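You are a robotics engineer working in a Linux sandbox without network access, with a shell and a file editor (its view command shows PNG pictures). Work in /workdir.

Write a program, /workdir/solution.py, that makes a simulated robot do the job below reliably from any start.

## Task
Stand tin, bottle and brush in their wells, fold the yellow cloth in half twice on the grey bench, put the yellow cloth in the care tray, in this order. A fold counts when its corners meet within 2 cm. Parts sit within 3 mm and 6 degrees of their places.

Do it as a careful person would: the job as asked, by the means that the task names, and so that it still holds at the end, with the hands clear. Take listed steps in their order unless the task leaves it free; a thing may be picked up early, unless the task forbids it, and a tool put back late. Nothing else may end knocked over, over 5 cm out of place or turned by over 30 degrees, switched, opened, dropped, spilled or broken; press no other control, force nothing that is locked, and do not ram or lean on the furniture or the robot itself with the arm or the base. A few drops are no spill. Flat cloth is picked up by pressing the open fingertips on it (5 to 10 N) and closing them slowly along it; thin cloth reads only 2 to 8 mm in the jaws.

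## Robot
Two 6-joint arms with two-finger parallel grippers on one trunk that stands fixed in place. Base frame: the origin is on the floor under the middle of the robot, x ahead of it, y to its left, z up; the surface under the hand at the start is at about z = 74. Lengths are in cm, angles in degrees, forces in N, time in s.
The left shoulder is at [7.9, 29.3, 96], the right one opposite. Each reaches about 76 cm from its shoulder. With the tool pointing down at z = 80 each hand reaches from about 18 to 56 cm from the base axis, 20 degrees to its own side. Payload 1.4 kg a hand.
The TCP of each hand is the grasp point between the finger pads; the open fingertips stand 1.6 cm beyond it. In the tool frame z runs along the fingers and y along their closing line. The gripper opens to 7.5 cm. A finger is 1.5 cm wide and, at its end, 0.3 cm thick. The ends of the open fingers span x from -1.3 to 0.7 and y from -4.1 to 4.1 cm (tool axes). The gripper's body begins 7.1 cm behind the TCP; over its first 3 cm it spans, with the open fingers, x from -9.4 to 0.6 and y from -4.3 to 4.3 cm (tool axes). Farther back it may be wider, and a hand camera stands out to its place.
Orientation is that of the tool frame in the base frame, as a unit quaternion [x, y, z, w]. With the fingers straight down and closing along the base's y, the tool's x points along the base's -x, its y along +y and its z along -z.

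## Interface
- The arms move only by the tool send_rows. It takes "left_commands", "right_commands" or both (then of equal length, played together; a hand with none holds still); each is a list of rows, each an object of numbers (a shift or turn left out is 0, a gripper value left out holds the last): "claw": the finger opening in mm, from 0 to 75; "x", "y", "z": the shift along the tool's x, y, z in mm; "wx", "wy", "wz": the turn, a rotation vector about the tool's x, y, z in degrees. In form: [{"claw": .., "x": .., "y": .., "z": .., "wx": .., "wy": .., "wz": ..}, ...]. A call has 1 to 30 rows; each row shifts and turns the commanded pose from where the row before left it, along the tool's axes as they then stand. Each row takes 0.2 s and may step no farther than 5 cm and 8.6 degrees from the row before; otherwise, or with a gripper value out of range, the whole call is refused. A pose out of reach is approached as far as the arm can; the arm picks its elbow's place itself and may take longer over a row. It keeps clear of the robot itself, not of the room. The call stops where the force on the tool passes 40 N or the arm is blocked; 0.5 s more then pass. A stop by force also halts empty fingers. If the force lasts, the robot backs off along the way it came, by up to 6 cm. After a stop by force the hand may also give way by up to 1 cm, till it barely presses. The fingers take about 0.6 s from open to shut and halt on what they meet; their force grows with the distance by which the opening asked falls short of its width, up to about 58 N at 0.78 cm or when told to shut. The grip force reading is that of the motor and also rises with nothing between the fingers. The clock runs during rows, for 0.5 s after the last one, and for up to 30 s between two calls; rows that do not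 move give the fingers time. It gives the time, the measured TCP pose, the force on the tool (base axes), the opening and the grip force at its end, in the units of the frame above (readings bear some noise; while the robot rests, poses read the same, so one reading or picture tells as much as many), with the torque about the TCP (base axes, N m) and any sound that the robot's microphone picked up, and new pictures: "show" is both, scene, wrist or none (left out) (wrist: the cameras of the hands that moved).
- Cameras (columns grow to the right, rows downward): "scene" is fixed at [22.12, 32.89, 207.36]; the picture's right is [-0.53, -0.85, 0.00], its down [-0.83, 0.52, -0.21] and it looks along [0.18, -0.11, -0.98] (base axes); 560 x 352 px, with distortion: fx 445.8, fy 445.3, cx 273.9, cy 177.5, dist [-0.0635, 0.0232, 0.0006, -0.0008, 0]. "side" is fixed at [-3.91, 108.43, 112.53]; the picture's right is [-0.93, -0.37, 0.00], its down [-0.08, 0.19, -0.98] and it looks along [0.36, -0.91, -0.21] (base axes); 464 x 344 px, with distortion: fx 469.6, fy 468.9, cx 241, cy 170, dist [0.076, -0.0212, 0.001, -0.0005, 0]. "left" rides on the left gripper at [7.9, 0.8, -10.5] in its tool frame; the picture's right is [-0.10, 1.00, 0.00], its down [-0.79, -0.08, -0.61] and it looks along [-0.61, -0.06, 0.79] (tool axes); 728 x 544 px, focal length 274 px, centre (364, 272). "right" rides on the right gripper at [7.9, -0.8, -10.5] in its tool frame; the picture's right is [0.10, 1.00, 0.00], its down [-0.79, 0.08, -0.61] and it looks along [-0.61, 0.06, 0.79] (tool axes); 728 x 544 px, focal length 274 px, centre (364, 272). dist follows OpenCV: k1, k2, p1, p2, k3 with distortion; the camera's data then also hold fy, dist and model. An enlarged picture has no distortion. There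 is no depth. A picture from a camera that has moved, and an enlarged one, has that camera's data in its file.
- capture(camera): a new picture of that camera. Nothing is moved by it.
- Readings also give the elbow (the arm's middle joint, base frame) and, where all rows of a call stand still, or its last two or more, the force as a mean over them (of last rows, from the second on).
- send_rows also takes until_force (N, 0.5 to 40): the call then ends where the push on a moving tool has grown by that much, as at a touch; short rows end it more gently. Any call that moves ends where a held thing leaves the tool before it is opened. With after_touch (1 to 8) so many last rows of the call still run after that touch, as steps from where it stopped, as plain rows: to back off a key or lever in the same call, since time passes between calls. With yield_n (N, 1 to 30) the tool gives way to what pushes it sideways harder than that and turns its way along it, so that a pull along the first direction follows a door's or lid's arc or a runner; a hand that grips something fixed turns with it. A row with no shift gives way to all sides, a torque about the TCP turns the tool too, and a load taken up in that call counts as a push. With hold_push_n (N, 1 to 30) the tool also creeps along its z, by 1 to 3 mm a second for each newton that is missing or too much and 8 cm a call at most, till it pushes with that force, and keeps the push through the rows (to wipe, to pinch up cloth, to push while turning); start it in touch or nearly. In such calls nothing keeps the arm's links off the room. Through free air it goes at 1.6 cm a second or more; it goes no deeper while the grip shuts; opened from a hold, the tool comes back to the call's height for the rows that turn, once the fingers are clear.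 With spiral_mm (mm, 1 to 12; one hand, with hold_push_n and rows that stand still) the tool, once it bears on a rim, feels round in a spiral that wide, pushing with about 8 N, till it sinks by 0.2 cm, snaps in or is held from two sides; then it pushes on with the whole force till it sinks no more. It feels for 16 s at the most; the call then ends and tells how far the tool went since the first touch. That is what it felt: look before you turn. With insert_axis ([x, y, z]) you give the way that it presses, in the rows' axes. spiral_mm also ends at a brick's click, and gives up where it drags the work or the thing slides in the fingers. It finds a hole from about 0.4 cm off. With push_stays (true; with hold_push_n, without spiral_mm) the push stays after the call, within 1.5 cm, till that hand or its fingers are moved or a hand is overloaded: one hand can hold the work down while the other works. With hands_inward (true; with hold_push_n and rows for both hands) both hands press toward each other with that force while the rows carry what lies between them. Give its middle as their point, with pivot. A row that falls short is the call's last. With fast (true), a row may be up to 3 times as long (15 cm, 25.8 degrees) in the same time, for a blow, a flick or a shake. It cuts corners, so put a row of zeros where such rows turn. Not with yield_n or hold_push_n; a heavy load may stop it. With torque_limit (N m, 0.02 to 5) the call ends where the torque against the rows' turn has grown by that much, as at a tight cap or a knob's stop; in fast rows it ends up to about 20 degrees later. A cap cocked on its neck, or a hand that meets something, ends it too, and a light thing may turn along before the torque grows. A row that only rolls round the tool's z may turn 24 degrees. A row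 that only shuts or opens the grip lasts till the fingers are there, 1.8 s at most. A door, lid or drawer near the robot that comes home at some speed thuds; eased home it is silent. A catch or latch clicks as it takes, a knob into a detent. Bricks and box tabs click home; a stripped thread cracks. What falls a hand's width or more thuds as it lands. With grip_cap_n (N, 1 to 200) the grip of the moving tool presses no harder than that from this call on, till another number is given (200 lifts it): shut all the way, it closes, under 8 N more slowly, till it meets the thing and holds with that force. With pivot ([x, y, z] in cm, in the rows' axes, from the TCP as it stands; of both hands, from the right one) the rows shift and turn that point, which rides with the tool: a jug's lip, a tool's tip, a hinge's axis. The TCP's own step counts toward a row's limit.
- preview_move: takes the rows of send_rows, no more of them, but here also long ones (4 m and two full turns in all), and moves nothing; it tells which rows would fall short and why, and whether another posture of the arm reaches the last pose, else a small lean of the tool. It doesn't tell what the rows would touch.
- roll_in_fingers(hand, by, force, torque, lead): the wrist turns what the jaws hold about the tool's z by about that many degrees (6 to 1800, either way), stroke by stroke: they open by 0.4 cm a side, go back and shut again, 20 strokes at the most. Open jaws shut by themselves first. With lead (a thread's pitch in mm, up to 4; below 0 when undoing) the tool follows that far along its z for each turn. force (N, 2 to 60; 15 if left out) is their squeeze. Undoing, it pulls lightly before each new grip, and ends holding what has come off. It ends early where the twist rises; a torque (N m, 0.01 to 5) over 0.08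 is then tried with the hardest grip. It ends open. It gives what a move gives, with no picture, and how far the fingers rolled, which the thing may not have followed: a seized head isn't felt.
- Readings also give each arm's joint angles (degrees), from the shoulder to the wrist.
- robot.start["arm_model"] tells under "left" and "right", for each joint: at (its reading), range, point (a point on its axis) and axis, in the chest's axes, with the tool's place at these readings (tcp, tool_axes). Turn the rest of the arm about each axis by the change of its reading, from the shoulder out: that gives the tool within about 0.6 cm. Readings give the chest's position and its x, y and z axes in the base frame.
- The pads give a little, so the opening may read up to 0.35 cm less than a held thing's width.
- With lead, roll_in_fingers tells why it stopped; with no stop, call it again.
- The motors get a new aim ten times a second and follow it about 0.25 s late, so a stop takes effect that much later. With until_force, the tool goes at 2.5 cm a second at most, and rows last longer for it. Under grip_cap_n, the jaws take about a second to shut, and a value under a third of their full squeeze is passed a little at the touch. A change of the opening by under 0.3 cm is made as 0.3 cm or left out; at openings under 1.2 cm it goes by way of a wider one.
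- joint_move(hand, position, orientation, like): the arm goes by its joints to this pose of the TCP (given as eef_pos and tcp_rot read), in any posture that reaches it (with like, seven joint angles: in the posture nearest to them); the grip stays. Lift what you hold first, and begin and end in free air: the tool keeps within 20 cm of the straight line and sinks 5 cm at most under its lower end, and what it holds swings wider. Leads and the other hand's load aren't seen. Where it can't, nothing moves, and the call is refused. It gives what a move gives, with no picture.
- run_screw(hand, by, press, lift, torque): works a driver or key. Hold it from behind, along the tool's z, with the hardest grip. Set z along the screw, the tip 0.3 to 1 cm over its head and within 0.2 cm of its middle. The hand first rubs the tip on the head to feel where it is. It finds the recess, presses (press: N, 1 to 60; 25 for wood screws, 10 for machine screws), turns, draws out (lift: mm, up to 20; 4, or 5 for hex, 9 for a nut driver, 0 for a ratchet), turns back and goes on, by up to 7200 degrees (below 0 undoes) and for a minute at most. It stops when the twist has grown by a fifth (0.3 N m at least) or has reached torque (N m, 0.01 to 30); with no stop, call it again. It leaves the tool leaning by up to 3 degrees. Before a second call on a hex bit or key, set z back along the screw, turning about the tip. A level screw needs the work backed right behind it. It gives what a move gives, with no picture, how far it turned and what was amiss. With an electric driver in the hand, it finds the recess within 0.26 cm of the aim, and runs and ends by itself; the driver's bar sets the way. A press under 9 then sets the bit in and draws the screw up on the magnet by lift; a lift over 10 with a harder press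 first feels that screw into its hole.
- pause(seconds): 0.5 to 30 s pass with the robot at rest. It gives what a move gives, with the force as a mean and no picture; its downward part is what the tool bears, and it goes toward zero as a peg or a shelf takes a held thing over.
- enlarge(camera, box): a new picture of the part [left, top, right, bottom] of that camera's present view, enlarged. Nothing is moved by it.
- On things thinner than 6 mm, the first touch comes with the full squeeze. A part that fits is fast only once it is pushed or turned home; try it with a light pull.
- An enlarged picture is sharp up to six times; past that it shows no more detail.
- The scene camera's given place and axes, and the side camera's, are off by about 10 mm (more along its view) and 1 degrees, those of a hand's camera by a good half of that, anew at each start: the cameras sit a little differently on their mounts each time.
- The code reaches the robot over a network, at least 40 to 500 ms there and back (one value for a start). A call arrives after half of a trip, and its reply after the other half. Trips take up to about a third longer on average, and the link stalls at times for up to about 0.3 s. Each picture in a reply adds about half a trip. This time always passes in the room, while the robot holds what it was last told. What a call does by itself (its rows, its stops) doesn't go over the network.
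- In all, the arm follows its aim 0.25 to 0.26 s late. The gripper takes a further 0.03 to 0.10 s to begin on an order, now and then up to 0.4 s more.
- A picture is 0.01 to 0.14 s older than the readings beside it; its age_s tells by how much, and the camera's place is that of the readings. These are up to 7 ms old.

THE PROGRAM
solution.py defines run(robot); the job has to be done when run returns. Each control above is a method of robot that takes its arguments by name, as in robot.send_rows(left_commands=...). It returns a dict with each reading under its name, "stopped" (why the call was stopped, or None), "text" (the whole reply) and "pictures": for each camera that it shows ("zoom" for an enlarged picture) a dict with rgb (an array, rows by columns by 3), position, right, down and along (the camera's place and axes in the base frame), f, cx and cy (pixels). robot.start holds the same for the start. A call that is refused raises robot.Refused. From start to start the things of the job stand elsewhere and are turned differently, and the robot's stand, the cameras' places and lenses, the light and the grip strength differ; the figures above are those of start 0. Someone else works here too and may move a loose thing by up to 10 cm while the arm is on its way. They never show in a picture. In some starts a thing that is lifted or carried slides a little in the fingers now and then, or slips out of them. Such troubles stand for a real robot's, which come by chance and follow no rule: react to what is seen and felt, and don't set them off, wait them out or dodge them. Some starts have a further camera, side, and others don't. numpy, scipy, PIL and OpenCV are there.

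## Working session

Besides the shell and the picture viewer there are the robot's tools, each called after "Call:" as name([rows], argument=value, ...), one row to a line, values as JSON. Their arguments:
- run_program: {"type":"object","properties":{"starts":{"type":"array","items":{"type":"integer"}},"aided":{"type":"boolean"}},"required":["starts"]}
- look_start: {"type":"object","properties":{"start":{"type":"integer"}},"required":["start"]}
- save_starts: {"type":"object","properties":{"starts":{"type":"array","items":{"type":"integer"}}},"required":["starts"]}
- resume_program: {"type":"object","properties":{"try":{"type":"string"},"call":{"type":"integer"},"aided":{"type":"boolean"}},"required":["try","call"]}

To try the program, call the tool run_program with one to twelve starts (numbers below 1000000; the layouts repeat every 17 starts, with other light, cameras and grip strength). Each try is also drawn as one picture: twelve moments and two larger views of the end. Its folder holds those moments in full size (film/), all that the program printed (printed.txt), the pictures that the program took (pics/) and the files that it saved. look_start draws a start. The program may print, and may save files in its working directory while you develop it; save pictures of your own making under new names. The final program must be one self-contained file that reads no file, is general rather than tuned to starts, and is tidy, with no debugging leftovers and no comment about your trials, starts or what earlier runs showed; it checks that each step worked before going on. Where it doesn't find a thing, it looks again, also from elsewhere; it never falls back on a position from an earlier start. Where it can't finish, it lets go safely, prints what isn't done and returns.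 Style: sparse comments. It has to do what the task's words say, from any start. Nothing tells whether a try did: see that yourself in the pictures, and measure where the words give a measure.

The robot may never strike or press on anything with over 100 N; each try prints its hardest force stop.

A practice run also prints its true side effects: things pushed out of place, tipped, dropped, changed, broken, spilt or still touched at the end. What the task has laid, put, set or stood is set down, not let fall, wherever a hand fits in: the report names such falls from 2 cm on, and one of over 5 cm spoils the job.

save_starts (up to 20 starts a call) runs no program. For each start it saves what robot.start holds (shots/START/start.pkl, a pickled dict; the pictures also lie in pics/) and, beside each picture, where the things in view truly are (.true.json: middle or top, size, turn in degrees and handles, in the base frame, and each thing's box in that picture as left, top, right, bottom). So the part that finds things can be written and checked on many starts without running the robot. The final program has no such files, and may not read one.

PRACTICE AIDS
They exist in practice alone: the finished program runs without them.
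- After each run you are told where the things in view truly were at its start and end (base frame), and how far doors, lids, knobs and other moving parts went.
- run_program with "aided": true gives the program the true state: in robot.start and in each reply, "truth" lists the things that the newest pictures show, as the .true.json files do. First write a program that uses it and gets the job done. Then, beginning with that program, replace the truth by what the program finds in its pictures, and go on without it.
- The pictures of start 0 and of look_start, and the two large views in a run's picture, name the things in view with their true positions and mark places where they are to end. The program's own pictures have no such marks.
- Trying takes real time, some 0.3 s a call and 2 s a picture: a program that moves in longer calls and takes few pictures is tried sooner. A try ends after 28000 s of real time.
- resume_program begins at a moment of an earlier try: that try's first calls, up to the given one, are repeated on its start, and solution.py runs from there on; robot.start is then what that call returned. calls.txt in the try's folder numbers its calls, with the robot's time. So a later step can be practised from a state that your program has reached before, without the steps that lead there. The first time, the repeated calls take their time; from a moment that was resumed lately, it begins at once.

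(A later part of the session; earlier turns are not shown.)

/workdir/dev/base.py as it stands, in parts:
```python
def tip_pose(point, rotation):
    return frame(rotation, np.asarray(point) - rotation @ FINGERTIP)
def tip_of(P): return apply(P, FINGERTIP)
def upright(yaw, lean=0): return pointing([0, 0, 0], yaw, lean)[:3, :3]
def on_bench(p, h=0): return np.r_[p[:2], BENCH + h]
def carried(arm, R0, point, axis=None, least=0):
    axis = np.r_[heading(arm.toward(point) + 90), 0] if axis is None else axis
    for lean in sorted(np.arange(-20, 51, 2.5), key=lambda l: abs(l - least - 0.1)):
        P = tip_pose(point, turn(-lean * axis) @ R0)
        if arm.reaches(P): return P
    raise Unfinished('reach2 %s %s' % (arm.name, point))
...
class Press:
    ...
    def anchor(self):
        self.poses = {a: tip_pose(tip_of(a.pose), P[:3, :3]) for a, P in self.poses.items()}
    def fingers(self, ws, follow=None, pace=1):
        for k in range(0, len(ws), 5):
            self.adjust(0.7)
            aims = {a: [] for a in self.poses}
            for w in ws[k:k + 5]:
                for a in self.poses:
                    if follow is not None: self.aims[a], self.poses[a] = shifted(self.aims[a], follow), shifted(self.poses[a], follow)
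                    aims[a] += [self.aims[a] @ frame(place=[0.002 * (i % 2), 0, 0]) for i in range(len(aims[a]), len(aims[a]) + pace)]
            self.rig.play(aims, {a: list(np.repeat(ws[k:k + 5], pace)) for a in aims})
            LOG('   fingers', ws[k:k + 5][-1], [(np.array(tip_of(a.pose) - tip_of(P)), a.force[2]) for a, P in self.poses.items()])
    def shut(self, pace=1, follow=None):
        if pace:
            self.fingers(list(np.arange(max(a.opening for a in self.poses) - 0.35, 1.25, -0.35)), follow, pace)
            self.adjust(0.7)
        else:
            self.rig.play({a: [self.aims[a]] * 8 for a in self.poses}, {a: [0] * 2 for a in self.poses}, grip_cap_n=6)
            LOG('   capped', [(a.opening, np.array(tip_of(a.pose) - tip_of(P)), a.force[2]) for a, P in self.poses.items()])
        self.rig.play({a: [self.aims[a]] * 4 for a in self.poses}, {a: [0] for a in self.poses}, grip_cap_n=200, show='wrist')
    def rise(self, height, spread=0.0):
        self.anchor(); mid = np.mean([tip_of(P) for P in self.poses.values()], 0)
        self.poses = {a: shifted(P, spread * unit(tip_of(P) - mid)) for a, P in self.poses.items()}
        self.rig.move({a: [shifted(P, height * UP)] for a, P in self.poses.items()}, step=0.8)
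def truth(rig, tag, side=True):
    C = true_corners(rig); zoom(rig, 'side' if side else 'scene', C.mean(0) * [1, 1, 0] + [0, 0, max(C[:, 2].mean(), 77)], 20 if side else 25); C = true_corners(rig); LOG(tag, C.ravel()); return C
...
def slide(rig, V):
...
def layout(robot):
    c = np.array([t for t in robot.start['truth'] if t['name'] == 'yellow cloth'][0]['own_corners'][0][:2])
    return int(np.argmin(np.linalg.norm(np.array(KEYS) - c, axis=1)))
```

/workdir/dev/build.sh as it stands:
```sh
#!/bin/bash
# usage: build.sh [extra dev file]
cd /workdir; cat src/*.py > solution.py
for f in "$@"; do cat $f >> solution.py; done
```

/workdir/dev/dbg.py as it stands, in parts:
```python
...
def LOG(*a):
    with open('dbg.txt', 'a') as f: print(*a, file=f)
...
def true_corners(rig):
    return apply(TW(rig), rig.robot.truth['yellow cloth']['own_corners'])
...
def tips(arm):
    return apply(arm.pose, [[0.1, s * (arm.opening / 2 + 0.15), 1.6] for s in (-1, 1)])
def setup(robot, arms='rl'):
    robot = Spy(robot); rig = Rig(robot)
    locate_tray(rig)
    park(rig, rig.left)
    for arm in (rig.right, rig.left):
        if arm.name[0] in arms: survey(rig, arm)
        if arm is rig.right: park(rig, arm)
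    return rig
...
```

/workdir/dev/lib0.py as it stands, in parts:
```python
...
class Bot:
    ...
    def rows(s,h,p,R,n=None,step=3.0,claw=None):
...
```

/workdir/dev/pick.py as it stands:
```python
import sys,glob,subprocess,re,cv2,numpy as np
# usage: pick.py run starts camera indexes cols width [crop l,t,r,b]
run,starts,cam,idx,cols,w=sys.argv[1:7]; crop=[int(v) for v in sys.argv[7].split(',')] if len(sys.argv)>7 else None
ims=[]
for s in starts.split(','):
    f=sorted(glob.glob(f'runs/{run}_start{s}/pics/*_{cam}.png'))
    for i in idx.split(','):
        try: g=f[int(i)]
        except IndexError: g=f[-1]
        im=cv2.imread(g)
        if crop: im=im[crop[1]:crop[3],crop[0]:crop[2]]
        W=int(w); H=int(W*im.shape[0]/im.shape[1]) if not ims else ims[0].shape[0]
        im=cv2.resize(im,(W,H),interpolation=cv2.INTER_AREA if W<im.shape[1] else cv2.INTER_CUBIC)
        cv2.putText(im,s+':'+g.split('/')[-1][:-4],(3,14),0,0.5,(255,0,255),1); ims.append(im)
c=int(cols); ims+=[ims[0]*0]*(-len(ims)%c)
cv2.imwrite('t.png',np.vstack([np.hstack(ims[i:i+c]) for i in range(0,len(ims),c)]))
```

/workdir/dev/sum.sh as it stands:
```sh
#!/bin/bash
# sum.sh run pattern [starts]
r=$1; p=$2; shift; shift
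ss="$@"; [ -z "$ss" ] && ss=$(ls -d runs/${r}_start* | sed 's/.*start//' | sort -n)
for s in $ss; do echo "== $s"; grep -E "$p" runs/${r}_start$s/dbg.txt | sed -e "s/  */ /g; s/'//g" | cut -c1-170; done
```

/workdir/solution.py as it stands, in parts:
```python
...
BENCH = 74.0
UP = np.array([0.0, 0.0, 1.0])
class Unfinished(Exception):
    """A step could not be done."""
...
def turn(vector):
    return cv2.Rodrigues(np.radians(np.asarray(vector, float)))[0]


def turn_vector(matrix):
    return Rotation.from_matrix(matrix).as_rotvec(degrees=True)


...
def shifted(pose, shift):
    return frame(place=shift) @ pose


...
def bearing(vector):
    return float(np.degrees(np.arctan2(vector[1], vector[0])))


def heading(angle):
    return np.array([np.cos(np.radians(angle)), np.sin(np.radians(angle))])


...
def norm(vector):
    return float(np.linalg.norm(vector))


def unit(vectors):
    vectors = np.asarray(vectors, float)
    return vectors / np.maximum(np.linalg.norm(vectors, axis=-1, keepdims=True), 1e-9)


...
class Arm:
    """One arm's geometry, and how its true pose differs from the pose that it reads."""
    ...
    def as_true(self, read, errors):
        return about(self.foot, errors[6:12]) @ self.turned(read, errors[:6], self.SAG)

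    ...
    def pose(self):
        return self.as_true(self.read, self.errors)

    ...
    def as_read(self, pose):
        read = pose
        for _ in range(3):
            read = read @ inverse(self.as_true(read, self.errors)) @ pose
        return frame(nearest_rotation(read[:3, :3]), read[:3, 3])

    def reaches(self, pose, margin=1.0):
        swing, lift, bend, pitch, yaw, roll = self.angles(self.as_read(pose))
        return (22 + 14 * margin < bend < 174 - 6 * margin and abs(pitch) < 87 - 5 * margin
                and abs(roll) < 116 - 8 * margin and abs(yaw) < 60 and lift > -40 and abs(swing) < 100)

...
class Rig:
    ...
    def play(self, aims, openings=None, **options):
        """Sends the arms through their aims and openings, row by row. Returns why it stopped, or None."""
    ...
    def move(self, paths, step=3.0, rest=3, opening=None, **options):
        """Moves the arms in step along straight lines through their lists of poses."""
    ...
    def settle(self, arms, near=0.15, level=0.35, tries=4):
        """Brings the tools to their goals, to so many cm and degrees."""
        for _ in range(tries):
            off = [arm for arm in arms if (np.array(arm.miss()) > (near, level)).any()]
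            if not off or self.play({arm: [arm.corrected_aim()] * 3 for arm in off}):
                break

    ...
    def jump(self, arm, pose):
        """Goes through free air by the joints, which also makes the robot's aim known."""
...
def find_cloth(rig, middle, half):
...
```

```bash
cd /workdir && python3 - <<'EOF'
s = open('dev/base.py').read()
s = s.replace("if follow is not None: self.aims[a], self.poses[a] = shifted(self.aims[a], follow), shifted(self.poses[a], follow)",
 "if follow is not None: f = follow[a] if isinstance(follow, dict) else follow; self.aims[a], self.poses[a] = shifted(self.aims[a], f), shifted(self.poses[a], f)")
open('dev/base.py', 'w').write(s)
EOF
cat > dev/cl5.py <<'EOF'
def go(rig, rows, **kw):
    why = rig.move({a: [r[a] for r in rows] for a in rows[0]}, **kw)
    if why: LOG('STOP', why[:90])
def rel(C, ref, way): return np.array([(C - ref) @ way, (C - ref) @ np.cross(UP, way), C[..., 2] - BENCH]).T.ravel().round(1).tolist()
def scoop_pose(arm, edge, inw, yaw, S):
    mid = on_bench(edge, S['rise'] / 2) + (S['depth'] - S['gap']) / 2 * inw
    tilt = turn(np.degrees(S['rise'] / (S['depth'] + S['gap'])) * np.cross(inw, UP))
    for lean in S.get('leans', (0, 5, -5, 10, -10, 15, -15, 20, -20, 25, 30, 35)):
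        R = tilt @ upright(yaw, lean)
        if all(arm.reaches(tip_pose(mid + h * UP, R), 0.5) for h in (-0.5, 5)): return tip_pose(mid, R)
    raise Unfinished('reach %s %s %s' % (arm.name, mid, yaw))
def let_go(rig, inward, V):
    W = V['open']; ws = [1.3] + list(np.arange(1.8, W + 0.1, 0.5)); arms = list(inward)
    rig.play({a: [shifted(a.aim, -V['rfollow'] * w / 2 * inward[a]) for w in ws + ws[-1:] * 3] for a in arms}, {a: ws for a in arms}, show='wrist')
    for a in arms: a.goal = a.as_read(shifted(a.as_true(a.goal, a.errors), -V['rfollow'] * W / 2 * inward[a]))
    rig.move({a: [carried(a, a.pose[:3, :3], on_bench(tip_of(a.as_true(a.goal, a.errors)), 8) - 1.5 * inward[a])] for a in arms}, step=1.0, show='wrist')
def zfold(rig, tag, held, free, near, direction, S, layers):
    """held, free: for each arm a function that gives its corner; near: the middle of the final open edge"""
    L, R = arms = rig.left, rig.right
    for attempt in range(3):
        c = {a: on_bench(held[a]()) for a in arms}; across = unit(c[L] - c[R]); inw = np.cross(across, UP)
        if S['kind'] == 'side':
            inward = {a: -a.side * across for a in arms}
            poses = {a: scoop_pose(a, c[a] + S['inset'] * inw, inward[a], bearing(inw), S) for a in arms}
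        else:
            inward = {a: inw for a in arms}
            poses = {a: scoop_pose(a, c[a] - a.side * S['inset'] * across, inw, bearing(inw) - a.side * 90, S) for a in arms}
        far = {a: shifted(P, 5 * a.side * across) for a, P in poses.items()}
        for a, P in far.items():
            if norm(a.pose[:3, 3] - P[:3, 3]) > 15 or norm(turn_vector(a.pose[:3, :3].T @ P[:3, :3])) > 60: rig.jump(a, carried(a, P[:3, :3], tip_of(P) + 14 * UP))
        go(rig, [{a: shifted(P, 4 * UP) for a, P in poses.items()}], opening=S['depth'] + S['gap'], show='wrist')
        p = Press(rig, poses, S['force'])
        for a in arms:
            t = tips(a); t = t[np.argsort(t @ inward[a])]; LOG('tips down', a.name, 'lean %.0f' % np.degrees(np.arccos(-poses[a][2, 2])), ((t - c[a]) @ inward[a]).round(2), t[:, 2], a.force)
        p.anchor(); p.shut(S['pace'], {a: S['follow'] * 0.175 * inward[a] for a in arms})
        side = np.mean([(c[a] - tip_of(a.pose)) @ across for a in arms]); hem = {a: (tip_of(a.pose) - c[a]) @ inw for a in arms}
        p.rise(4, 0.15); C = truth(rig, 'lift')[rig.o]
        LOG('TAKE' + tag, attempt, 'w', L.opening, R.opening, [rel(held[a](None), tip_of(a.pose), inw) for a in arms])
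        if min(L.opening, R.opening) > 0.09: break
        rig.move({a: [shifted(P, 1.2 * UP)] for a, P in p.poses.items()}); let_go(rig, inward, dict(open=4, rfollow=0))
    else: raise Unfinished('no grip')
    line = tip_of(p.poses[L]) - tip_of(p.poses[R]); span = norm(line[:2]); way = np.r_[heading(direction), 0]; across = np.cross(UP, way)
    spin = turn([0, 0, direction + 90 - bearing(line)]); R0 = {a: spin @ p.poses[a][:3, :3] for a in arms}
    start = {a: near + a.side * span / 2 * across for a in arms}; n = 30.3 - (S['inset'] if S['kind'] == 'side' else 3.0)
    at = lambda base, k, h: {a: carried(a, R0[a], base[a] + k * way + h * UP) for a in arms}
    go(rig, [{a: carried(a, P[:3, :3], on_bench(tip_of(P), 15) + 5 * inw) for a, P in p.poses.items()}, at(start, 5, 26), at(start, -3, n + 2.5)], step=1.5, rest=6)
    truth(rig, 'hang'); LOG('HANG' + tag, [rel(free[a](None), tip_of(a.pose), way) for a in arms])
    go(rig, [at(start, -1, n - 0.2), at(start, 3.5, n - 3), at(start, 17, n - 13.5)], step=1.2, show='wrist')
    truth(rig, 'half'); F0 = {a: free[a](None) for a in arms}; F = {a: on_bench(free[a]()) for a in arms}
    LOG('HALF' + tag, [rel(F0[a], tip_of(a.pose), way) for a in arms])
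    across2 = unit(F[L] - F[R]); middle = (F[L] + F[R]) / 2
    if S['kind'] == 'side':
        way2 = np.cross(across2, UP)
        end = {a: middle + (a.side * span / 2 - side) * across2 + (hem[a] + S['hem']) * way2 for a in arms}
    else:
        way2 = np.cross(across2, UP)
        end = {a: middle + (a.side * span / 2 - side) * across2 + S['hem'] * way2 for a in arms}
    way = way2
    go(rig, [at(end, 8, 9.5), at(end, 2.5, 4.3), at(end, 0.5, S['h'] + 0.8), at(end, 0, S['h'])], step=1.0); rig.settle(arms, 0.15, 1.0, 2)
    truth(rig, 'down')
    let_go(rig, {a: spin @ inward[a] for a in arms}, S); C = truth(rig, 'fold')
    LOG('GAPS' + tag, 'held', [rel(held[a](None), free[a](), way) for a in arms], 'free', [rel(free[a](None), F[a], way) for a in arms], 'max %.1f' % max(norm(a - b) for a in C for b in C))
def corner(rig, *idx, fixed=None):
    def f(mean=True):
        C = true_corners(rig)[rig.o][list(idx)]
        return C.mean(0) if mean else C
    return f
def crease(rig, end, other):
    """the crease's corner at the strip's end that has these corners"""
    def f(mean=True):
        C = true_corners(rig)[rig.o]; c = on_bench(C[list(end)].mean(0)); u = unit(on_bench(C[list(other)].mean(0)) - c)
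        return c if mean else C[list(end)]
    return f
def fold_one(rig, V):
    L, R = rig.left, rig.right; d = V['dir1']; way = np.r_[heading(d), 0]
    A = np.array([max(rig.tray[0, 3] - 24.5 + 2.5, 26), max(rig.tray[1, 3] + 18 + 3.5, -4) - 15 * way[1], BENCH])
    zfold(rig, '1', {L: corner(rig, 0), R: corner(rig, 1)}, {L: corner(rig, 3), R: corner(rig, 2)}, A + 15 * np.cross(UP, way), d, V['S1'], 1)
    return A + 15 * np.cross(UP, way) + 7 * way
def fold_two(rig, V, middle):
    L, R = rig.left, rig.right; K = find_cloth(rig, middle, 24); C = true_corners(rig)[rig.o]
    o = on_bench(C[[1, 2]].mean(0)); u = unit(on_bench(C[[0, 3]].mean(0)) - o); v = np.cross(u, UP); width = np.sort((K - o) @ v)[2:].mean(); LOG('strip width', width)
    def outer(mean=True):
        C = true_corners(rig)[rig.o][[1, 2]]
        return C if not mean else C.mean(0) + v * ((C @ v).min() - (C @ v).mean())
    def crease_held(mean=True):
        C = true_corners(rig)[rig.o][[1, 2]]
        return np.zeros((0, 3)) if not mean else C.mean(0) + v * width
    def crease_free(mean=True):
        C = true_corners(rig)[rig.o][[0, 3]]
        return np.zeros((0, 3)) if not mean else C.mean(0) + np.r_[heading(V['dir2'] - 90), 0] * width
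    way = np.r_[heading(V['dir2']), 0]
    near = np.array([max(rig.tray[0, 3] - 24.5 + 3, 28), max(rig.tray[1, 3] + 18 + 4, -3) + 7.5, BENCH])
    zfold(rig, '2', {L: outer, R: crease_held}, {L: corner(rig, 0, 3), R: crease_free}, near, V['dir2'], V['S2'], 2)
EOF
cat > dev/x12.py <<'EOF'
@guarded
def run(robot):
    k = layout(robot); rig = setup(robot)
    S1 = dict(kind='side', depth=(3.4, 3.9, 2.6)[k % 3], gap=0.7, rise=0.2, follow=(1, 0.5)[k // 3 % 2], inset=(2.0, 3.0)[k // 6 % 2], force=6, pace=1, hem=0, h=1.6, open=3.5, rfollow=1)
    S2 = dict(kind='side', depth=(3.4, 3.9)[k % 2], gap=0.7, rise=0.75, follow=(0.8, 0.3)[k // 2 % 2], inset=(2.0, 3.0)[k // 6 % 2], force=6, pace=1, hem=0, h=1.9, open=3.5, rfollow=1)
    V = dict(S1=S1, S2=S2, dir1=-35, dir2=0); LOG('V', V)
    slide(rig, V)
    fold_two(rig, V, fold_one(rig, V))
EOF
bash dev/build.sh dev/dbg.py dev/base.py dev/cl5.py dev/x12.py && python3 - <<'EOF'
import pickle, numpy as np
exec(open('/workdir/solution.py').read())
st = pickle.load(open('/workdir/shots/0/start.pkl', 'rb'))
L, R = Arm('left', st), Arm('right', st)
lean = lambda P: int(round(np.degrees(np.arccos(-P[2, 2]))))
for tx, ty in ((47.5, -14), (57.5, -24), (52.5, -14), (47.5, -29), (42.5, -14), (52.5, -19)):
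    d = -35; way = np.r_[heading(d), 0]; ac = np.cross(UP, way)
    A = np.array([max(tx - 22, 26), max(ty + 21.5, -4) - 15 * way[1], BENCH]); near = A + 15 * ac; out = []
    for k, h in ((5, 26), (-3, 31), (-1, 28), (3.5, 25), (17, 14), (10, 9.5), (4, 4), (2, 1)):
        try: out.append([lean(carried(a, upright(d), near + a.side * 11.8 * ac + k * way + h * UP)) for a in (L, R)])
        except Unfinished as e: out.append(str(e)[7:12])
    S = dict(depth=3.4, gap=0.7, rise=0.75)
    try: q = [lean(scoop_pose(L, A + 2 * ac, way, d + 90, S)), lean(scoop_pose(R, A + 2 * ac + 15 * way, -way, d + 90, S))]
    except Unfinished as e: q = str(e)
    X = max(tx - 24, 26); Y = max(ty + 21, -4); S = dict(depth=3.4, gap=0.7, rise=0.2); y = np.array([0, 1., 0])
    try: q0 = [lean(scoop_pose(L, np.array([X + 2, Y + 30, 74]), -y, 0, S)), lean(scoop_pose(R, np.array([X + 2, Y, 74]), y, 0, S))]
    except Unfinished as e: q0 = str(e)
    print(tx, ty, q0, out, q)
EOF
```

```text
47.5 -14 [3, 3] [[10, 20], [15, 28], [10, 23], [8, 20], [10, 10], [0, 5], [0, 2], [0, 2]] [10, 14]
57.5 -24 [3, 3] [[23, 20], [23, 23], [18, 20], [20, 18], [32, 15], [18, 5], [2, 0], [0, 0]] [10, 18]
52.5 -14 [3, 3] [[15, 25], [18, 32], [15, 28], [13, 25], [20, 18], [2, 13], [0, 8], [0, 8]] [10, 22]
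47.5 -29 [3, 3] [[13, 10], [15, 18], [10, 13], [10, 10], [15, 0], [0, 0], [0, 0], [0, 0]] [10, 10]
42.5 -14 [3, 3] [[10, 20], [15, 28], [10, 23], [8, 20], [10, 10], [0, 5], [0, 2], [0, 2]] [10, 14]
52.5 -19 [3, 3] [[15, 18], [18, 25], [15, 20], [13, 18], [20, 13], [5, 5], [0, 0], [0, 0]] [10, 14]
```

Call:
run_program(starts=[0,1,2,3,4,5,6,7,8,9,10,11], aided=true)

```text
start 0: the program ran to its end; ended at 198 s after 145 calls; force stops 0; side effects: none; picture: runs/020_start0/film.png
truly, at the start (base frame, cm): green wax tin middle [28.4, 0.7, 75.2], turned -108.0 degrees; wooden polishing brush middle [29.3, -17.4, 75.4], turned 47.0 degrees; leather cream bottle middle [30.2, -25.4, 77.4], turned -87.0 degrees; yellow cloth middle [41.6, 27.6, 74.1], its own corners [[28.5, 45.5, 74.1], [23.9, 15.6, 74.1], [53.9, 10.4, 74.1], [58.4, 40.3, 74.1]], 100% lying open; grey bench top [63.8, 0.3, 74.0], turned -90.0 degrees; care tray top [47.5, -7.0, 74.6], turned -90.0 degrees; wooden care tray middle [47.5, -14.2, 75.2], turned -90.0 degrees
truly, at the end (base frame, cm): green wax tin middle [28.4, 0.7, 75.2], turned -108.0 degrees; wooden polishing brush middle [29.3, -17.4, 75.4], turned 47.0 degrees; leather cream bottle middle [30.2, -25.4, 77.4], turned -87.0 degrees; yellow cloth middle [38.4, 9.7, 75.1], its own corners [[36.6, 23.9, 75.3], [30.4, 14.0, 74.2], [38.9, 9.6, 74.3], [30.5, 5.2, 74.2]], 33% lying open; grey bench top [63.8, 0.3, 74.0], turned -90.0 degrees; care tray top [47.5, -7.1, 74.6], turned -90.0 degrees; wooden care tray middle [47.5, -14.3, 75.2], turned -90.0 degrees

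start 1: the program ran to its end; ended at 189 s after 128 calls; force stops 0; side effects: none; picture: runs/020_start1/film.png
truly, at the start (base frame, cm): green wax tin middle [38.7, -9.0, 75.2], turned -86.0 degrees; wooden polishing brush middle [40.3, -30.0, 75.4], turned 2.0 degrees; leather cream bottle middle [38.3, -39.3, 77.4], turned -66.0 degrees; yellow cloth middle [53.2, 15.3, 74.1], its own corners [[37.3, 30.7, 74.1], [37.8, 0.5, 74.1], [68.2, 0.4, 74.1], [67.6, 30.7, 74.1]], 100% lying open; grey bench top [73.7, -9.7, 74.0], turned -90.0 degrees; care tray top [57.5, -17.0, 74.6], turned -90.0 degrees; wooden care tray middle [57.5, -24.2, 75.2], turned -90.0 degrees
truly, at the end (base frame, cm): green wax tin middle [38.7, -9.0, 75.2], turned -86.0 degrees; wooden polishing brush middle [40.3, -30.0, 75.4], turned 2.0 degrees; leather cream bottle middle [38.3, -39.3, 77.4], turned -66.0 degrees; yellow cloth middle [50.2, 0.1, 75.3], its own corners [[46.6, 10.1, 74.1], [43.7, 5.6, 74.4], [46.2, 0.9, 74.4], [41.0, 5.9, 74.2]], 26% lying open; grey bench top [73.7, -9.7, 74.0], turned -90.0 degrees; care tray top [57.5, -18.6, 74.6], turned -88.0 degrees; wooden care tray middle [57.7, -25.8, 75.2], turned -88.0 degrees; rolled leather strap middle [55.0, 20.3, 48.1], turned -90.0 degrees

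start 2: the program ran to its end; ended at 275 s after 168 calls; force stops 0; side effects: none; picture: runs/020_start2/film.png
truly, at the start (base frame, cm): green wax tin middle [35.9, -5.9, 75.2], turned -87.0 degrees; wooden polishing brush middle [34.9, -18.1, 75.4], turned 150.0 degrees; leather cream bottle middle [33.8, -34.1, 77.4], turned -108.0 degrees; yellow cloth middle [53.1, 21.5, 74.1], its own corners [[38.0, 37.8, 74.1], [36.9, 7.5, 74.1], [67.3, 5.8, 74.1], [68.4, 36.1, 74.1]], 100% lying open; grey bench top [68.7, -4.7, 74.0], turned -90.0 degrees; care tray top [52.5, -12.0, 74.6], turned -90.0 degrees; wooden care tray middle [52.5, -19.2, 75.2], turned -90.0 degrees
truly, at the end (base frame, cm): green wax tin middle [35.9, -5.9, 75.2], turned -87.0 degrees; wooden polishing brush middle [34.9, -18.1, 75.4], turned 150.0 degrees; leather cream bottle middle [33.8, -34.1, 77.4], turned -108.0 degrees; yellow cloth middle [36.8, 9.0, 75.2], its own corners [[35.7, 22.0, 74.1], [30.1, 14.2, 76.1], [39.1, 1.1, 78.1], [24.9, 9.7, 73.8]], 32% lying open; grey bench top [68.7, -4.7, 74.0], turned -90.0 degrees; care tray top [52.5, -12.0, 74.6], turned -90.0 degrees; wooden care tray middle [52.5, -19.2, 75.2], turned -90.0 degrees; brown mailer front wall middle [48.5, -4.7, 47.1], turned to 0.0 degrees (shut 90.0, open 0.0); brown mailer right front ear middle [48.6, -15.6, 47.1], turned to -0.0 degrees (shut 90.0, open 0.0)
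truly, parts that move: brown mailer right front ear turns from 90 (shut) to 0 (open) degrees: -0 at the start, -0 to -0 on the way, -0 at the end; brown mailer front wall turns from 90 (shut) to 0 (open) degrees: 0 at the start, 0 to 0 on the way, 0 at the end; brown mailer right outer wall turns from 90 (shut) to 0 (open) degrees: -0 at the start, -0 to -0 on the way, -0 at the end; brown mailer right inner wall turns from 90 (shut) to 0 (open) degrees: 0 at the start, 0 to 0 on the way, 0 at the end

start 3: the program ran to its end; ended at 208 s after 132 calls; force stops 0; side effects: none; picture: runs/020_start3/film.png
truly, at the start (base frame, cm): green wax tin middle [37.1, -15.5, 75.2], turned -101.0 degrees; wooden polishing brush middle [39.1, -28.6, 75.4], turned -126.0 degrees; leather cream bottle middle [42.6, -36.1, 77.4], turned -73.0 degrees; yellow cloth middle [54.0, 18.8, 74.1], its own corners [[37.0, 33.1, 74.1], [39.7, 2.9, 74.1], [70.0, 5.0, 74.1], [67.3, 35.2, 74.1]], 100% lying open; grey bench top [73.7, -9.7, 74.0], turned -90.0 degrees; care tray top [57.5, -17.0, 74.6], turned -90.0 degrees; wooden care tray middle [57.5, -24.2, 75.2], turned -90.0 degrees
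truly, at the end (base frame, cm): green wax tin middle [37.1, -15.5, 75.2], turned -101.0 degrees; wooden polishing brush middle [39.1, -28.6, 75.4], turned -126.0 degrees; leather cream bottle middle [42.6, -36.1, 77.4], turned -73.0 degrees; yellow cloth middle [47.1, 2.8, 75.1], its own corners [[44.6, 15.5, 74.1], [39.8, 7.0, 74.5], [46.1, 3.3, 74.9], [36.3, 5.0, 74.7]], 30% lying open; grey bench top [73.7, -9.7, 74.0], turned -90.0 degrees; care tray top [57.5, -17.0, 74.6], turned -90.0 degrees; wooden care tray middle [57.5, -24.2, 75.2], turned -90.0 degrees

start 4: the program ran to its end; ended at 221 s after 134 calls; force stops 0; side effects: none; picture: runs/020_start4/film.png
truly, at the start (base frame, cm): green wax tin middle [39.8, -11.7, 75.2], turned -80.0 degrees; wooden polishing brush middle [40.3, -25.4, 75.4], turned -136.0 degrees; leather cream bottle middle [42.4, -36.7, 77.4], turned -73.0 degrees; yellow cloth middle [53.2, 19.4, 74.1], its own corners [[37.5, 35.1, 74.1], [37.6, 4.8, 74.1], [67.9, 4.3, 74.1], [67.9, 34.5, 74.1]], 100% lying open; grey bench top [73.7, -9.7, 74.0], turned -90.0 degrees; care tray top [57.5, -17.0, 74.6], turned -90.0 degrees; wooden care tray middle [57.5, -24.2, 75.2], turned -90.0 degrees
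truly, at the end (base frame, cm): green wax tin middle [39.8, -11.7, 75.2], turned -80.0 degrees; wooden polishing brush middle [40.3, -25.4, 75.4], turned -136.0 degrees; leather cream bottle middle [42.4, -36.7, 77.4], turned -73.0 degrees; yellow cloth middle [47.4, 1.6, 74.7], its own corners [[41.8, 10.2, 74.1], [40.2, 7.9, 74.3], [40.6, 7.6, 74.3], [39.3, 8.0, 74.1]], 26% lying open; grey bench top [73.7, -9.7, 74.0], turned -90.0 degrees; care tray top [57.5, -17.0, 74.6], turned -90.0 degrees; wooden care tray middle [57.5, -24.2, 75.2], turned -90.0 degrees; rolled leather strap middle [55.0, 20.3, 48.1], turned -90.0 degrees

start 5: the program ran to its end; ended at 203 s after 143 calls; force stops 0; side effects: none; picture: runs/020_start5/film.png
truly, at the start (base frame, cm): green wax tin middle [39.3, -16.3, 75.2], turned -105.0 degrees; wooden polishing brush middle [40.0, -29.9, 75.4], turned 47.0 degrees; leather cream bottle middle [40.9, -39.4, 77.4], turned -84.0 degrees; yellow cloth middle [54.2, 11.4, 74.1], its own corners [[38.5, 27.0, 74.1], [38.6, -3.2, 74.1], [69.0, -3.7, 74.1], [68.9, 26.6, 74.1]], 100% lying open; grey bench top [73.7, -9.7, 74.0], turned -90.0 degrees; care tray top [57.5, -17.0, 74.6], turned -90.0 degrees
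truly, at the end (base frame, cm): green wax tin middle [39.3, -16.3, 75.2], turned -105.0 degrees; wooden polishing brush middle [40.0, -29.9, 75.4], turned 47.0 degrees; leather cream bottle middle [40.9, -39.4, 77.4], turned -84.0 degrees; yellow cloth middle [48.4, 5.4, 74.9], its own corners [[41.3, 13.8, 74.6], [42.4, 9.0, 75.6], [42.5, 8.4, 76.1], [39.0, 10.0, 74.1]], 24% lying open; grey bench top [73.7, -9.7, 74.0], turned -90.0 degrees; care tray top [57.5, -17.0, 74.6], turned -90.0 degrees; wooden care tray middle [57.5, -24.2, 75.2], turned -90.0 degrees; rolled leather strap middle [55.0, 20.3, 48.1], turned -90.0 degrees

start 6: the program ran to its end; ended at 199 s after 128 calls; force stops 0; side effects: none; picture: runs/020_start6/film.png
truly, at the start (base frame, cm): green wax tin middle [35.3, -5.2, 75.2], turned -113.0 degrees; wooden polishing brush middle [34.1, -18.5, 75.4], turned -114.0 degrees; leather cream bottle middle [36.0, -28.0, 77.4], turned -86.0 degrees; yellow cloth middle [53.0, 25.0, 74.1], its own corners [[33.6, 35.8, 74.1], [42.0, 6.7, 74.1], [71.3, 14.5, 74.1], [63.0, 43.6, 74.1]], 100% lying open; grey bench top [68.8, 0.3, 74.0], turned -90.0 degrees; care tray top [52.5, -7.0, 74.6], turned -90.0 degrees; wooden care tray middle [52.5, -14.2, 75.2], turned -90.0 degrees
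truly, at the end (base frame, cm): green wax tin middle [35.3, -5.2, 75.2], turned -113.0 degrees; wooden polishing brush middle [34.1, -18.5, 75.4], turned -114.0 degrees; leather cream bottle middle [36.0, -28.0, 77.4], turned -86.0 degrees; yellow cloth middle [37.0, 10.6, 75.0], its own corners [[33.8, 23.5, 75.2], [30.7, 16.6, 74.4], [37.5, 4.0, 75.1], [31.1, 10.9, 74.1]], 31% lying open; grey bench top [68.8, 0.3, 74.0], turned -90.0 degrees; care tray top [52.5, -7.0, 74.6], turned -90.0 degrees; wooden care tray middle [52.5, -14.2, 75.2], turned -90.0 degrees; rolled leather strap middle [50.0, 30.3, 48.1], turned -90.0 degrees

start 7: the program ran to its end; ended at 179 s after 129 calls; force stops 0; side effects: none; picture: runs/020_start7/film.png
truly, at the start (base frame, cm): green wax tin middle [39.6, -16.5, 75.2], turned -90.0 degrees; wooden polishing brush middle [39.1, -28.1, 75.4], turned 129.0 degrees; leather cream bottle middle [39.2, -36.9, 77.4], turned -101.0 degrees; yellow cloth middle [55.9, 14.1, 74.1], its own corners [[36.8, 25.4, 74.1], [44.4, -3.9, 74.1], [74.0, 3.2, 74.1], [66.4, 32.5, 74.1]], 100% lying open; grey bench top [73.7, -9.7, 74.0], turned -90.0 degrees; care tray top [57.5, -17.0, 74.6], turned -90.0 degrees
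truly, at the end (base frame, cm): green wax tin middle [36.5, -21.4, 75.2], turned -83.0 degrees; wooden polishing brush middle [39.1, -28.1, 75.4], turned 129.0 degrees; leather cream bottle middle [39.2, -36.9, 77.4], turned -101.0 degrees; yellow cloth middle [47.1, -0.4, 75.1], its own corners [[46.9, 15.1, 75.0], [40.0, 5.0, 74.1], [46.4, -0.5, 74.3], [35.6, -3.3, 74.1]], 33% lying open; grey bench top [73.7, -9.7, 74.0], turned -90.0 degrees; care tray top [57.5, -17.0, 74.6], turned -90.0 degrees; wooden care tray middle [57.5, -24.2, 75.2], turned -90.0 degrees

start 8: the program ran to its end; ended at 187 s after 122 calls; force stops 0; side effects: none; picture: runs/020_start8/film.png
truly, at the start (base frame, cm): green wax tin middle [38.9, -13.2, 75.2], turned -73.0 degrees; wooden polishing brush middle [37.7, -28.7, 75.4], turned -7.0 degrees; leather cream bottle middle [41.9, -38.1, 77.4], turned -104.0 degrees; yellow cloth middle [50.4, 15.3, 74.1], its own corners [[33.3, 29.5, 74.1], [36.2, -0.6, 74.1], [66.5, 1.6, 74.1], [63.7, 31.7, 74.1]], 100% lying open; grey bench top [73.7, -9.7, 74.0], turned -90.0 degrees; care tray top [57.5, -17.0, 74.6], turned -90.0 degrees; wooden care tray middle [57.5, -24.2, 75.2], turned -90.0 degrees
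truly, at the end (base frame, cm): green wax tin middle [38.9, -13.2, 75.2], turned -73.0 degrees; wooden polishing brush middle [37.7, -28.7, 75.4], turned -7.0 degrees; leather cream bottle middle [41.9, -38.1, 77.4], turned -104.0 degrees; yellow cloth middle [45.8, 10.7, 74.1], its own corners [[30.6, 25.4, 73.8], [31.2, -3.9, 74.0], [60.6, -4.0, 74.1], [60.1, 26.2, 74.1]], 100% lying open; grey bench top [73.7, -9.7, 74.0], turned -90.0 degrees; care tray top [57.5, -17.0, 74.6], turned -90.0 degrees; wooden care tray middle [57.5, -24.2, 75.2], turned -90.0 degrees

start 9: the program ran to its end; ended at 215 s after 128 calls; force stops 0; side effects: none; picture: runs/020_start9/film.png
truly, at the start (base frame, cm): green wax tin middle [27.8, -16.7, 75.2], turned -108.0 degrees; wooden polishing brush middle [30.3, -30.4, 75.4], turned 147.0 degrees; leather cream bottle middle [28.3, -40.7, 77.4], turned -88.0 degrees; yellow cloth middle [46.8, 11.5, 74.1], its own corners [[34.3, 29.8, 74.1], [28.7, 0.1, 74.1], [58.5, -6.1, 74.1], [64.0, 23.6, 74.1]], 100% lying open; grey bench top [63.7, -14.7, 74.0], turned -90.0 degrees; care tray top [47.5, -22.0, 74.6], turned -90.0 degrees; wooden care tray middle [47.5, -29.2, 75.2], turned -90.0 degrees
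truly, at the end (base frame, cm): green wax tin middle [27.8, -16.7, 75.2], turned -108.0 degrees; wooden polishing brush middle [30.3, -30.4, 75.4], turned 147.0 degrees; leather cream bottle middle [28.3, -40.7, 77.4], turned -88.0 degrees; yellow cloth middle [39.5, 1.6, 75.0], its own corners [[37.1, 14.3, 74.1], [33.0, 7.1, 74.1], [37.1, 0.9, 74.3], [31.1, 3.5, 74.1]], 31% lying open; grey bench top [63.7, -14.7, 74.0], turned -90.0 degrees; care tray top [47.5, -22.0, 74.6], turned -90.0 degrees; wooden care tray middle [47.5, -29.2, 75.2], turned -90.0 degrees; rolled leather strap middle [45.0, 15.3, 48.1], turned -90.0 degrees

start 10: the program ran to its end; ended at 246 s after 157 calls; force stops 0; side effects: none; picture: runs/020_start10/film.png
truly, at the start (base frame, cm): green wax tin middle [32.2, -11.1, 75.2], turned -94.0 degrees; wooden polishing brush middle [33.9, -24.1, 75.4], turned 65.0 degrees; leather cream bottle middle [33.9, -32.2, 77.4], turned -118.0 degrees; yellow cloth middle [47.7, 21.5, 74.1], its own corners [[38.1, 41.4, 74.1], [28.2, 12.8, 74.1], [56.7, 2.4, 74.1], [66.6, 31.0, 74.1]], 100% lying open; grey bench top [68.7, -4.7, 74.0], turned -90.0 degrees; care tray top [52.5, -12.0, 74.6], turned -90.0 degrees; wooden care tray middle [52.5, -19.2, 75.2], turned -90.0 degrees
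truly, at the end (base frame, cm): green wax tin middle [32.2, -11.1, 75.2], turned -94.0 degrees; wooden polishing brush middle [33.9, -24.1, 75.4], turned 65.0 degrees; leather cream bottle middle [33.9, -32.2, 77.4], turned -118.0 degrees; yellow cloth middle [50.2, 15.3, 74.5], its own corners [[58.6, 24.3, 76.8], [33.9, 15.3, 74.1], [34.5, 17.8, 74.1], [59.5, 19.2, 74.1]], 50% lying open; grey bench top [68.7, -4.7, 74.0], turned -90.0 degrees; care tray top [52.5, -12.0, 74.6], turned -90.0 degrees; wooden care tray middle [52.5, -19.2, 75.2], turned -90.0 degrees; brown mailer front wall middle [48.5, -4.7, 47.1], turned to 0.0 degrees (shut 90.0, open 0.0)
truly, parts that move: brown mailer front wall turns from 90 (shut) to 0 (open) degrees: 0 at the start, 0 to 0 on the way, 0 at the end

start 11: the program ran to its end; ended at 229 s after 148 calls; force stops 0; side effects: none; picture: runs/020_start11/film.png
truly, at the start (base frame, cm): green wax tin middle [40.8, -14.8, 75.2], turned -110.0 degrees; wooden polishing brush middle [39.9, -28.7, 75.4], turned -38.0 degrees; leather cream bottle middle [39.5, -38.2, 77.4], turned -64.0 degrees; yellow cloth middle [56.2, 13.7, 74.1], its own corners [[39.7, 28.5, 74.1], [41.4, -1.7, 74.1], [71.8, -0.5, 74.1], [70.0, 29.7, 74.1]], 100% lying open; grey bench top [73.7, -9.7, 74.0], turned -90.0 degrees; care tray top [57.5, -17.0, 74.6], turned -90.0 degrees; wooden care tray middle [57.5, -24.2, 75.2], turned -90.0 degrees
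truly, at the end (base frame, cm): green wax tin middle [40.8, -14.8, 75.2], turned -110.0 degrees; wooden polishing brush middle [39.9, -28.7, 75.4], turned -38.0 degrees; leather cream bottle middle [39.5, -38.2, 77.4], turned -64.0 degrees; yellow cloth middle [45.5, 0.6, 75.1], its own corners [[45.3, 10.9, 74.4], [40.8, 6.2, 74.3], [42.1, -2.6, 75.8], [36.2, 6.3, 74.1]], 27% lying open; grey bench top [73.7, -9.7, 74.0], turned -90.0 degrees; care tray top [57.5, -17.0, 74.6], turned -90.0 degrees; wooden care tray middle [57.5, -24.2, 75.2], turned -90.0 degrees; rolled leather strap middle [55.0, 20.3, 48.1], turned -90.0 degrees
```

```bash
cd /workdir && bash dev/sum.sh 020 "GAPS|TAKE|UNFIN|STOP|Error" | sed 's/, / /g'
```

```text
== 0
TAKE1 0 w 0.0 0.24 [[-2.8 -0.4 0.1] [-1.4 -0.4 1.4]]
TAKE1 1 w 0.24 0.24 [[-1.7 0.4 4.1] [-1.6 -0.4 3.1]]
GAPS1 held [[-0.9 -1.9 0.3] [0.9 1.7 0.3]] free [[0.1 -0.0 0.1] [-0.4 -0.1 0.1]] max 30.3
TAKE2 0 w 0.17 0.19 [[-1.4 0.5 5.6 -3.0 2.0 0.1] []]
GAPS2 held [[-3.2 -0.5 0.2 5.3 -5.0 0.3] []] free [[4.3 9.6 1.3 -1.9 -9.1 0.2] []] max 19.7
== 1
TAKE1 0 w 0.26 0.23 [[-1.5 0.1 4.6] [-1.8 -0.2 3.9]]
GAPS1 held [[-0.4 -2.7 1.6] [0.2 1.8 0.3]] free [[-0.5 -0.4 0.1] [-0.2 -0.3 0.1]] max 30.2
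TAKE2 0 w 0.17 0.22 [[-2.5 0.4 5.0 -3.6 1.7 0.1] []]
GAPS2 held [[-0.1 -2.4 0.4 2.4 -7.1 0.4] []] free [[2.1 5.1 0.1 -3.5 1.0 0.2] []] max 9.2
== 2
TAKE1 0 w 0.0 0.17 [[-1.8 1.0 0.1] [-1.7 -0.5 2.3]]
TAKE1 1 w 0.06 0.18 [[-1.1 1.0 3.3] [-1.4 -0.3 5.4]]
TAKE1 2 w 0.17 0.16 [[-1.9 0.4 5.1] [-1.9 -0.6 3.9]]
GAPS1 held [[0.2 0.1 0.3] [0.1 1.1 0.8]] free [[-0.2 -0.3 0.1] [-0.2 -0.4 0.1]] max 30.4
TAKE2 0 w 0.14 0.22 [[-1.1 0.2 4.7 -3.2 1.8 0.2] []]
GAPS2 held [[-0.2 -1.7 2.1 9.0 -14.7 4.1] []] free [[5.3 7.0 0.1 -5.4 -5.5 -0.2] []] max 21.5
== 3
TAKE1 0 w 0.2 0.17 [[-2.0 -0.0 4.3] [-2.0 -0.7 3.9]]
GAPS1 held [[-0.5 -1.1 1.2] [0.9 -0.1 0.3]] free [[0.1 -0.2 0.1] [-0.6 -0.1 0.1]] max 30.2
TAKE2 0 w 0.17 0.25 [[-2.0 0.4 3.8 -2.4 2.0 0.1] []]
GAPS2 held [[-0.7 -3.2 0.5 5.6 -7.0 0.9] []] free [[4.4 6.5 0.1 -4.0 -4.0 0.7] []] max 13.4
== 4
TAKE1 0 w 0.22 0.22 [[-2.0 0.2 4.3] [-1.7 -0.2 3.7]]
GAPS1 held [[-1.0 -0.8 0.8] [-0.1 0.8 0.2]] free [[-0.5 -0.6 0.1] [-0.2 -0.6 0.1]] max 30.2
TAKE2 0 w 0.19 0.22 [[-1.5 0.6 4.4 -1.9 0.6 3.1] []]
GAPS2 held [[-0.3 -1.2 0.3 0.1 -1.5 0.3] []] free [[-0.2 -0.9 0.1 -2.7 -3.2 0.1] []] max 3.3
== 5
TAKE1 0 w 0.0 0.18 [[-2.4 0.6 0.1] [-1.4 -0.3 1.7]]
TAKE1 1 w 0.18 0.18 [[-2.2 0.1 4.6] [-1.4 -0.3 4.9]]
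GAPS1 held [[-1.2 -1.1 1.2] [1.1 0.6 0.3]] free [[0.7 -0.1 0.1] [-1.3 0.1 0.1]] max 30.0
TAKE2 0 w 0.22 0.22 [[-1.5 0.6 4.4 -1.8 0.6 3.5] []]
GAPS2 held [[2.2 -2.9 1.6 2.3 -3.5 2.1] []] free [[-1.2 1.2 0.6 -3.6 -2.6 0.1] []] max 5.7
== 6
TAKE1 0 w 0.2 0.71 [[-1.3 -0.8 2.2] [-1.7 0.2 5.2]]
GAPS1 held [[3.7 -2.7 0.2] [-1.5 1.2 0.8]] free [[-1.4 -1.3 0.1] [0.5 -1.2 0.1]] max 30.3
TAKE2 0 w 0.14 0.2 [[-1.8 0.4 5.4 -3.4 -0.1 0.1] []]
GAPS2 held [[-1.8 -0.6 0.4 5.0 -13.2 1.1] []] free [[2.7 6.2 1.2 -0.1 -6.3 0.1] []] max 19.8
== 7
TAKE1 0 w 0.23 0.22 [[-2.7 0.1 4.0] [-1.9 -1.2 4.9]]
GAPS1 held [[-0.8 -2.0 0.4] [0.5 0.7 0.8]] free [[0.0 -0.2 0.1] [-0.6 -0.4 0.1]] max 30.4
TAKE2 0 w 0.16 0.23 [[-2.8 0.5 5.4 -3.8 -0.1 0.1] []]
GAPS2 held [[-1.2 -0.9 0.1 5.2 -6.3 0.3] []] free [[6.5 10.0 1.0 -4.6 -8.5 0.1] []] max 21.6
== 8
TAKE1 0 w 0.0 0.19 [[-3.8 -1.0 0.1] [-1.9 -0.8 4.1]]
TAKE1 1 w 0.0 0.17 [[-3.2 0.8 0.0] [-1.8 -1.1 2.3]]
TAKE1 2 w 0.03 0.17 [[-2.3 1.0 2.7] [-2.8 -1.2 3.4]]
UNFINISHED no grip
== 9
TAKE1 0 w 0.29 0.23 [[-2.1 -0.0 5.6] [-1.5 -1.1 3.4]]
GAPS1 held [[-0.3 -1.2 1.6] [1.0 0.7 0.3]] free [[0.2 -0.2 0.1] [-0.3 -0.1 0.1]] max 30.2
TAKE2 0 w 0.21 0.21 [[-2.5 -0.1 4.6 -4.2 0.8 0.1] []]
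GAPS2 held [[-1.1 -1.8 0.1 3.2 -7.9 0.3] []] free [[4.3 6.3 0.1 -1.5 -4.6 0.1] []] max 13.4
== 10
TAKE1 0 w 0.18 0.18 [[-3.0 -0.4 5.1] [-1.5 -1.3 3.4]]
GAPS1 held [[-5.1 1.0 2.8] [3.2 -1.7 0.1]] free [[4.7 -1.1 0.1] [-2.9 -0.3 0.1]] max 27.1
TAKE2 0 w 0.0 0.0 [[-2.2 -0.7 0.1 -1.3 1.3 0.1] []]
TAKE2 1 w 0.0 0.0 [[-2.6 -0.7 0.1 -1.4 1.7 0.1] []]
TAKE2 2 w 0.0 0.06 [[-2.7 -1.0 0.1 -1.5 1.1 0.1] []]
UNFINISHED no grip
== 11
TAKE1 0 w 0.07 0.11 [[-2.4 0.1 2.4] [-2.7 -0.7 3.3]]
TAKE1 1 w 0.18 0.18 [[-2.6 -0.8 5.4] [-2.0 -0.9 2.9]]
GAPS1 held [[0.2 -0.6 1.9] [-0.4 0.7 0.2]] free [[0.1 -0.2 0.1] [-0.6 -0.0 0.1]] max 30.0
TAKE2 0 w 0.18 0.2 [[-1.8 0.8 4.0 -3.8 2.2 0.1] []]
GAPS2 held [[-0.0 -2.4 0.3 1.1 -11.2 1.8] []] free [[6.3 3.7 0.4 -2.9 -0.7 0.1] []] max 13.9
```

```bash
cd /workdir && grep -h "tips down" runs/020_start{1,3,4,8}/dbg.txt | head -16; python3 dev/pick.py 020 1,3,4 zoom -12,-11,-10,-7,-5,-4,-3,-1 8 240 && cp t.png t2.png && python3 dev/pick.py 020 1,3,4 left -11,-10,-6,-5,-4,-3,-2,-1 8 240 184,100,544,370 && python3 -c "
import cv2,numpy as np
a,b=cv2.imread('t2.png'),cv2.imread('t.png'); cv2.imwrite('t.png',np.vstack([a,b]))"
```

```text
tips down left lean 2 [-0.89  3.97] [73.96 74.17] [-0.3  0.   5.1]
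tips down right lean 2 [-0.88  4.  ] [74.05 74.26] [ 0.7 -0.8  4.7]
tips down left lean 9 [-0.81  4.01] [73.98 74.8 ] [-0.4  0.6  5.5]
tips down right lean 22 [-0.85  3.96] [74.34 75.12] [ 1.2 -0.4  4.8]
tips down left lean 3 [-0.95  3.47] [73.64 73.84] [-0.5  0.4  5. ]
tips down right lean 3 [-0.87  3.56] [74.14 74.35] [-0.5 -1.8  4.9]
tips down left lean 9 [-0.93  3.93] [73.67 74.45] [0.9 1.  5.7]
tips down right lean 22 [-0.7  4.1] [74.43 75.22] [-0.9 -1.4  6.1]
tips down left lean 2 [-0.91  4.01] [73.89 74.1 ] [ 0.9 -0.1  6. ]
tips down right lean 2 [-0.88  3.99] [74.01 74.23] [ 0.1 -0.6  5.1]
tips down left lean 10 [-0.8   3.55] [74.07 74.89] [1.5 0.9 6. ]
tips down right lean 27 [-1.29  3.05] [74.88 75.61] [2.3 2.1 5.1]
tips down left lean 3 [-0.96  2.63] [73.82 74.01] [1.3 1.1 6.5]
tips down right lean 3 [-0.88  2.71] [73.98 74.21] [-0.5 -1.4  5.7]
tips down left lean 3 [-0.88  2.72] [73.79 74.  ] [0.9 0.  5.9]
tips down right lean 3 [-0.73  2.86] [74.01 74.24] [ 1.6 -0.1  4.9]
```

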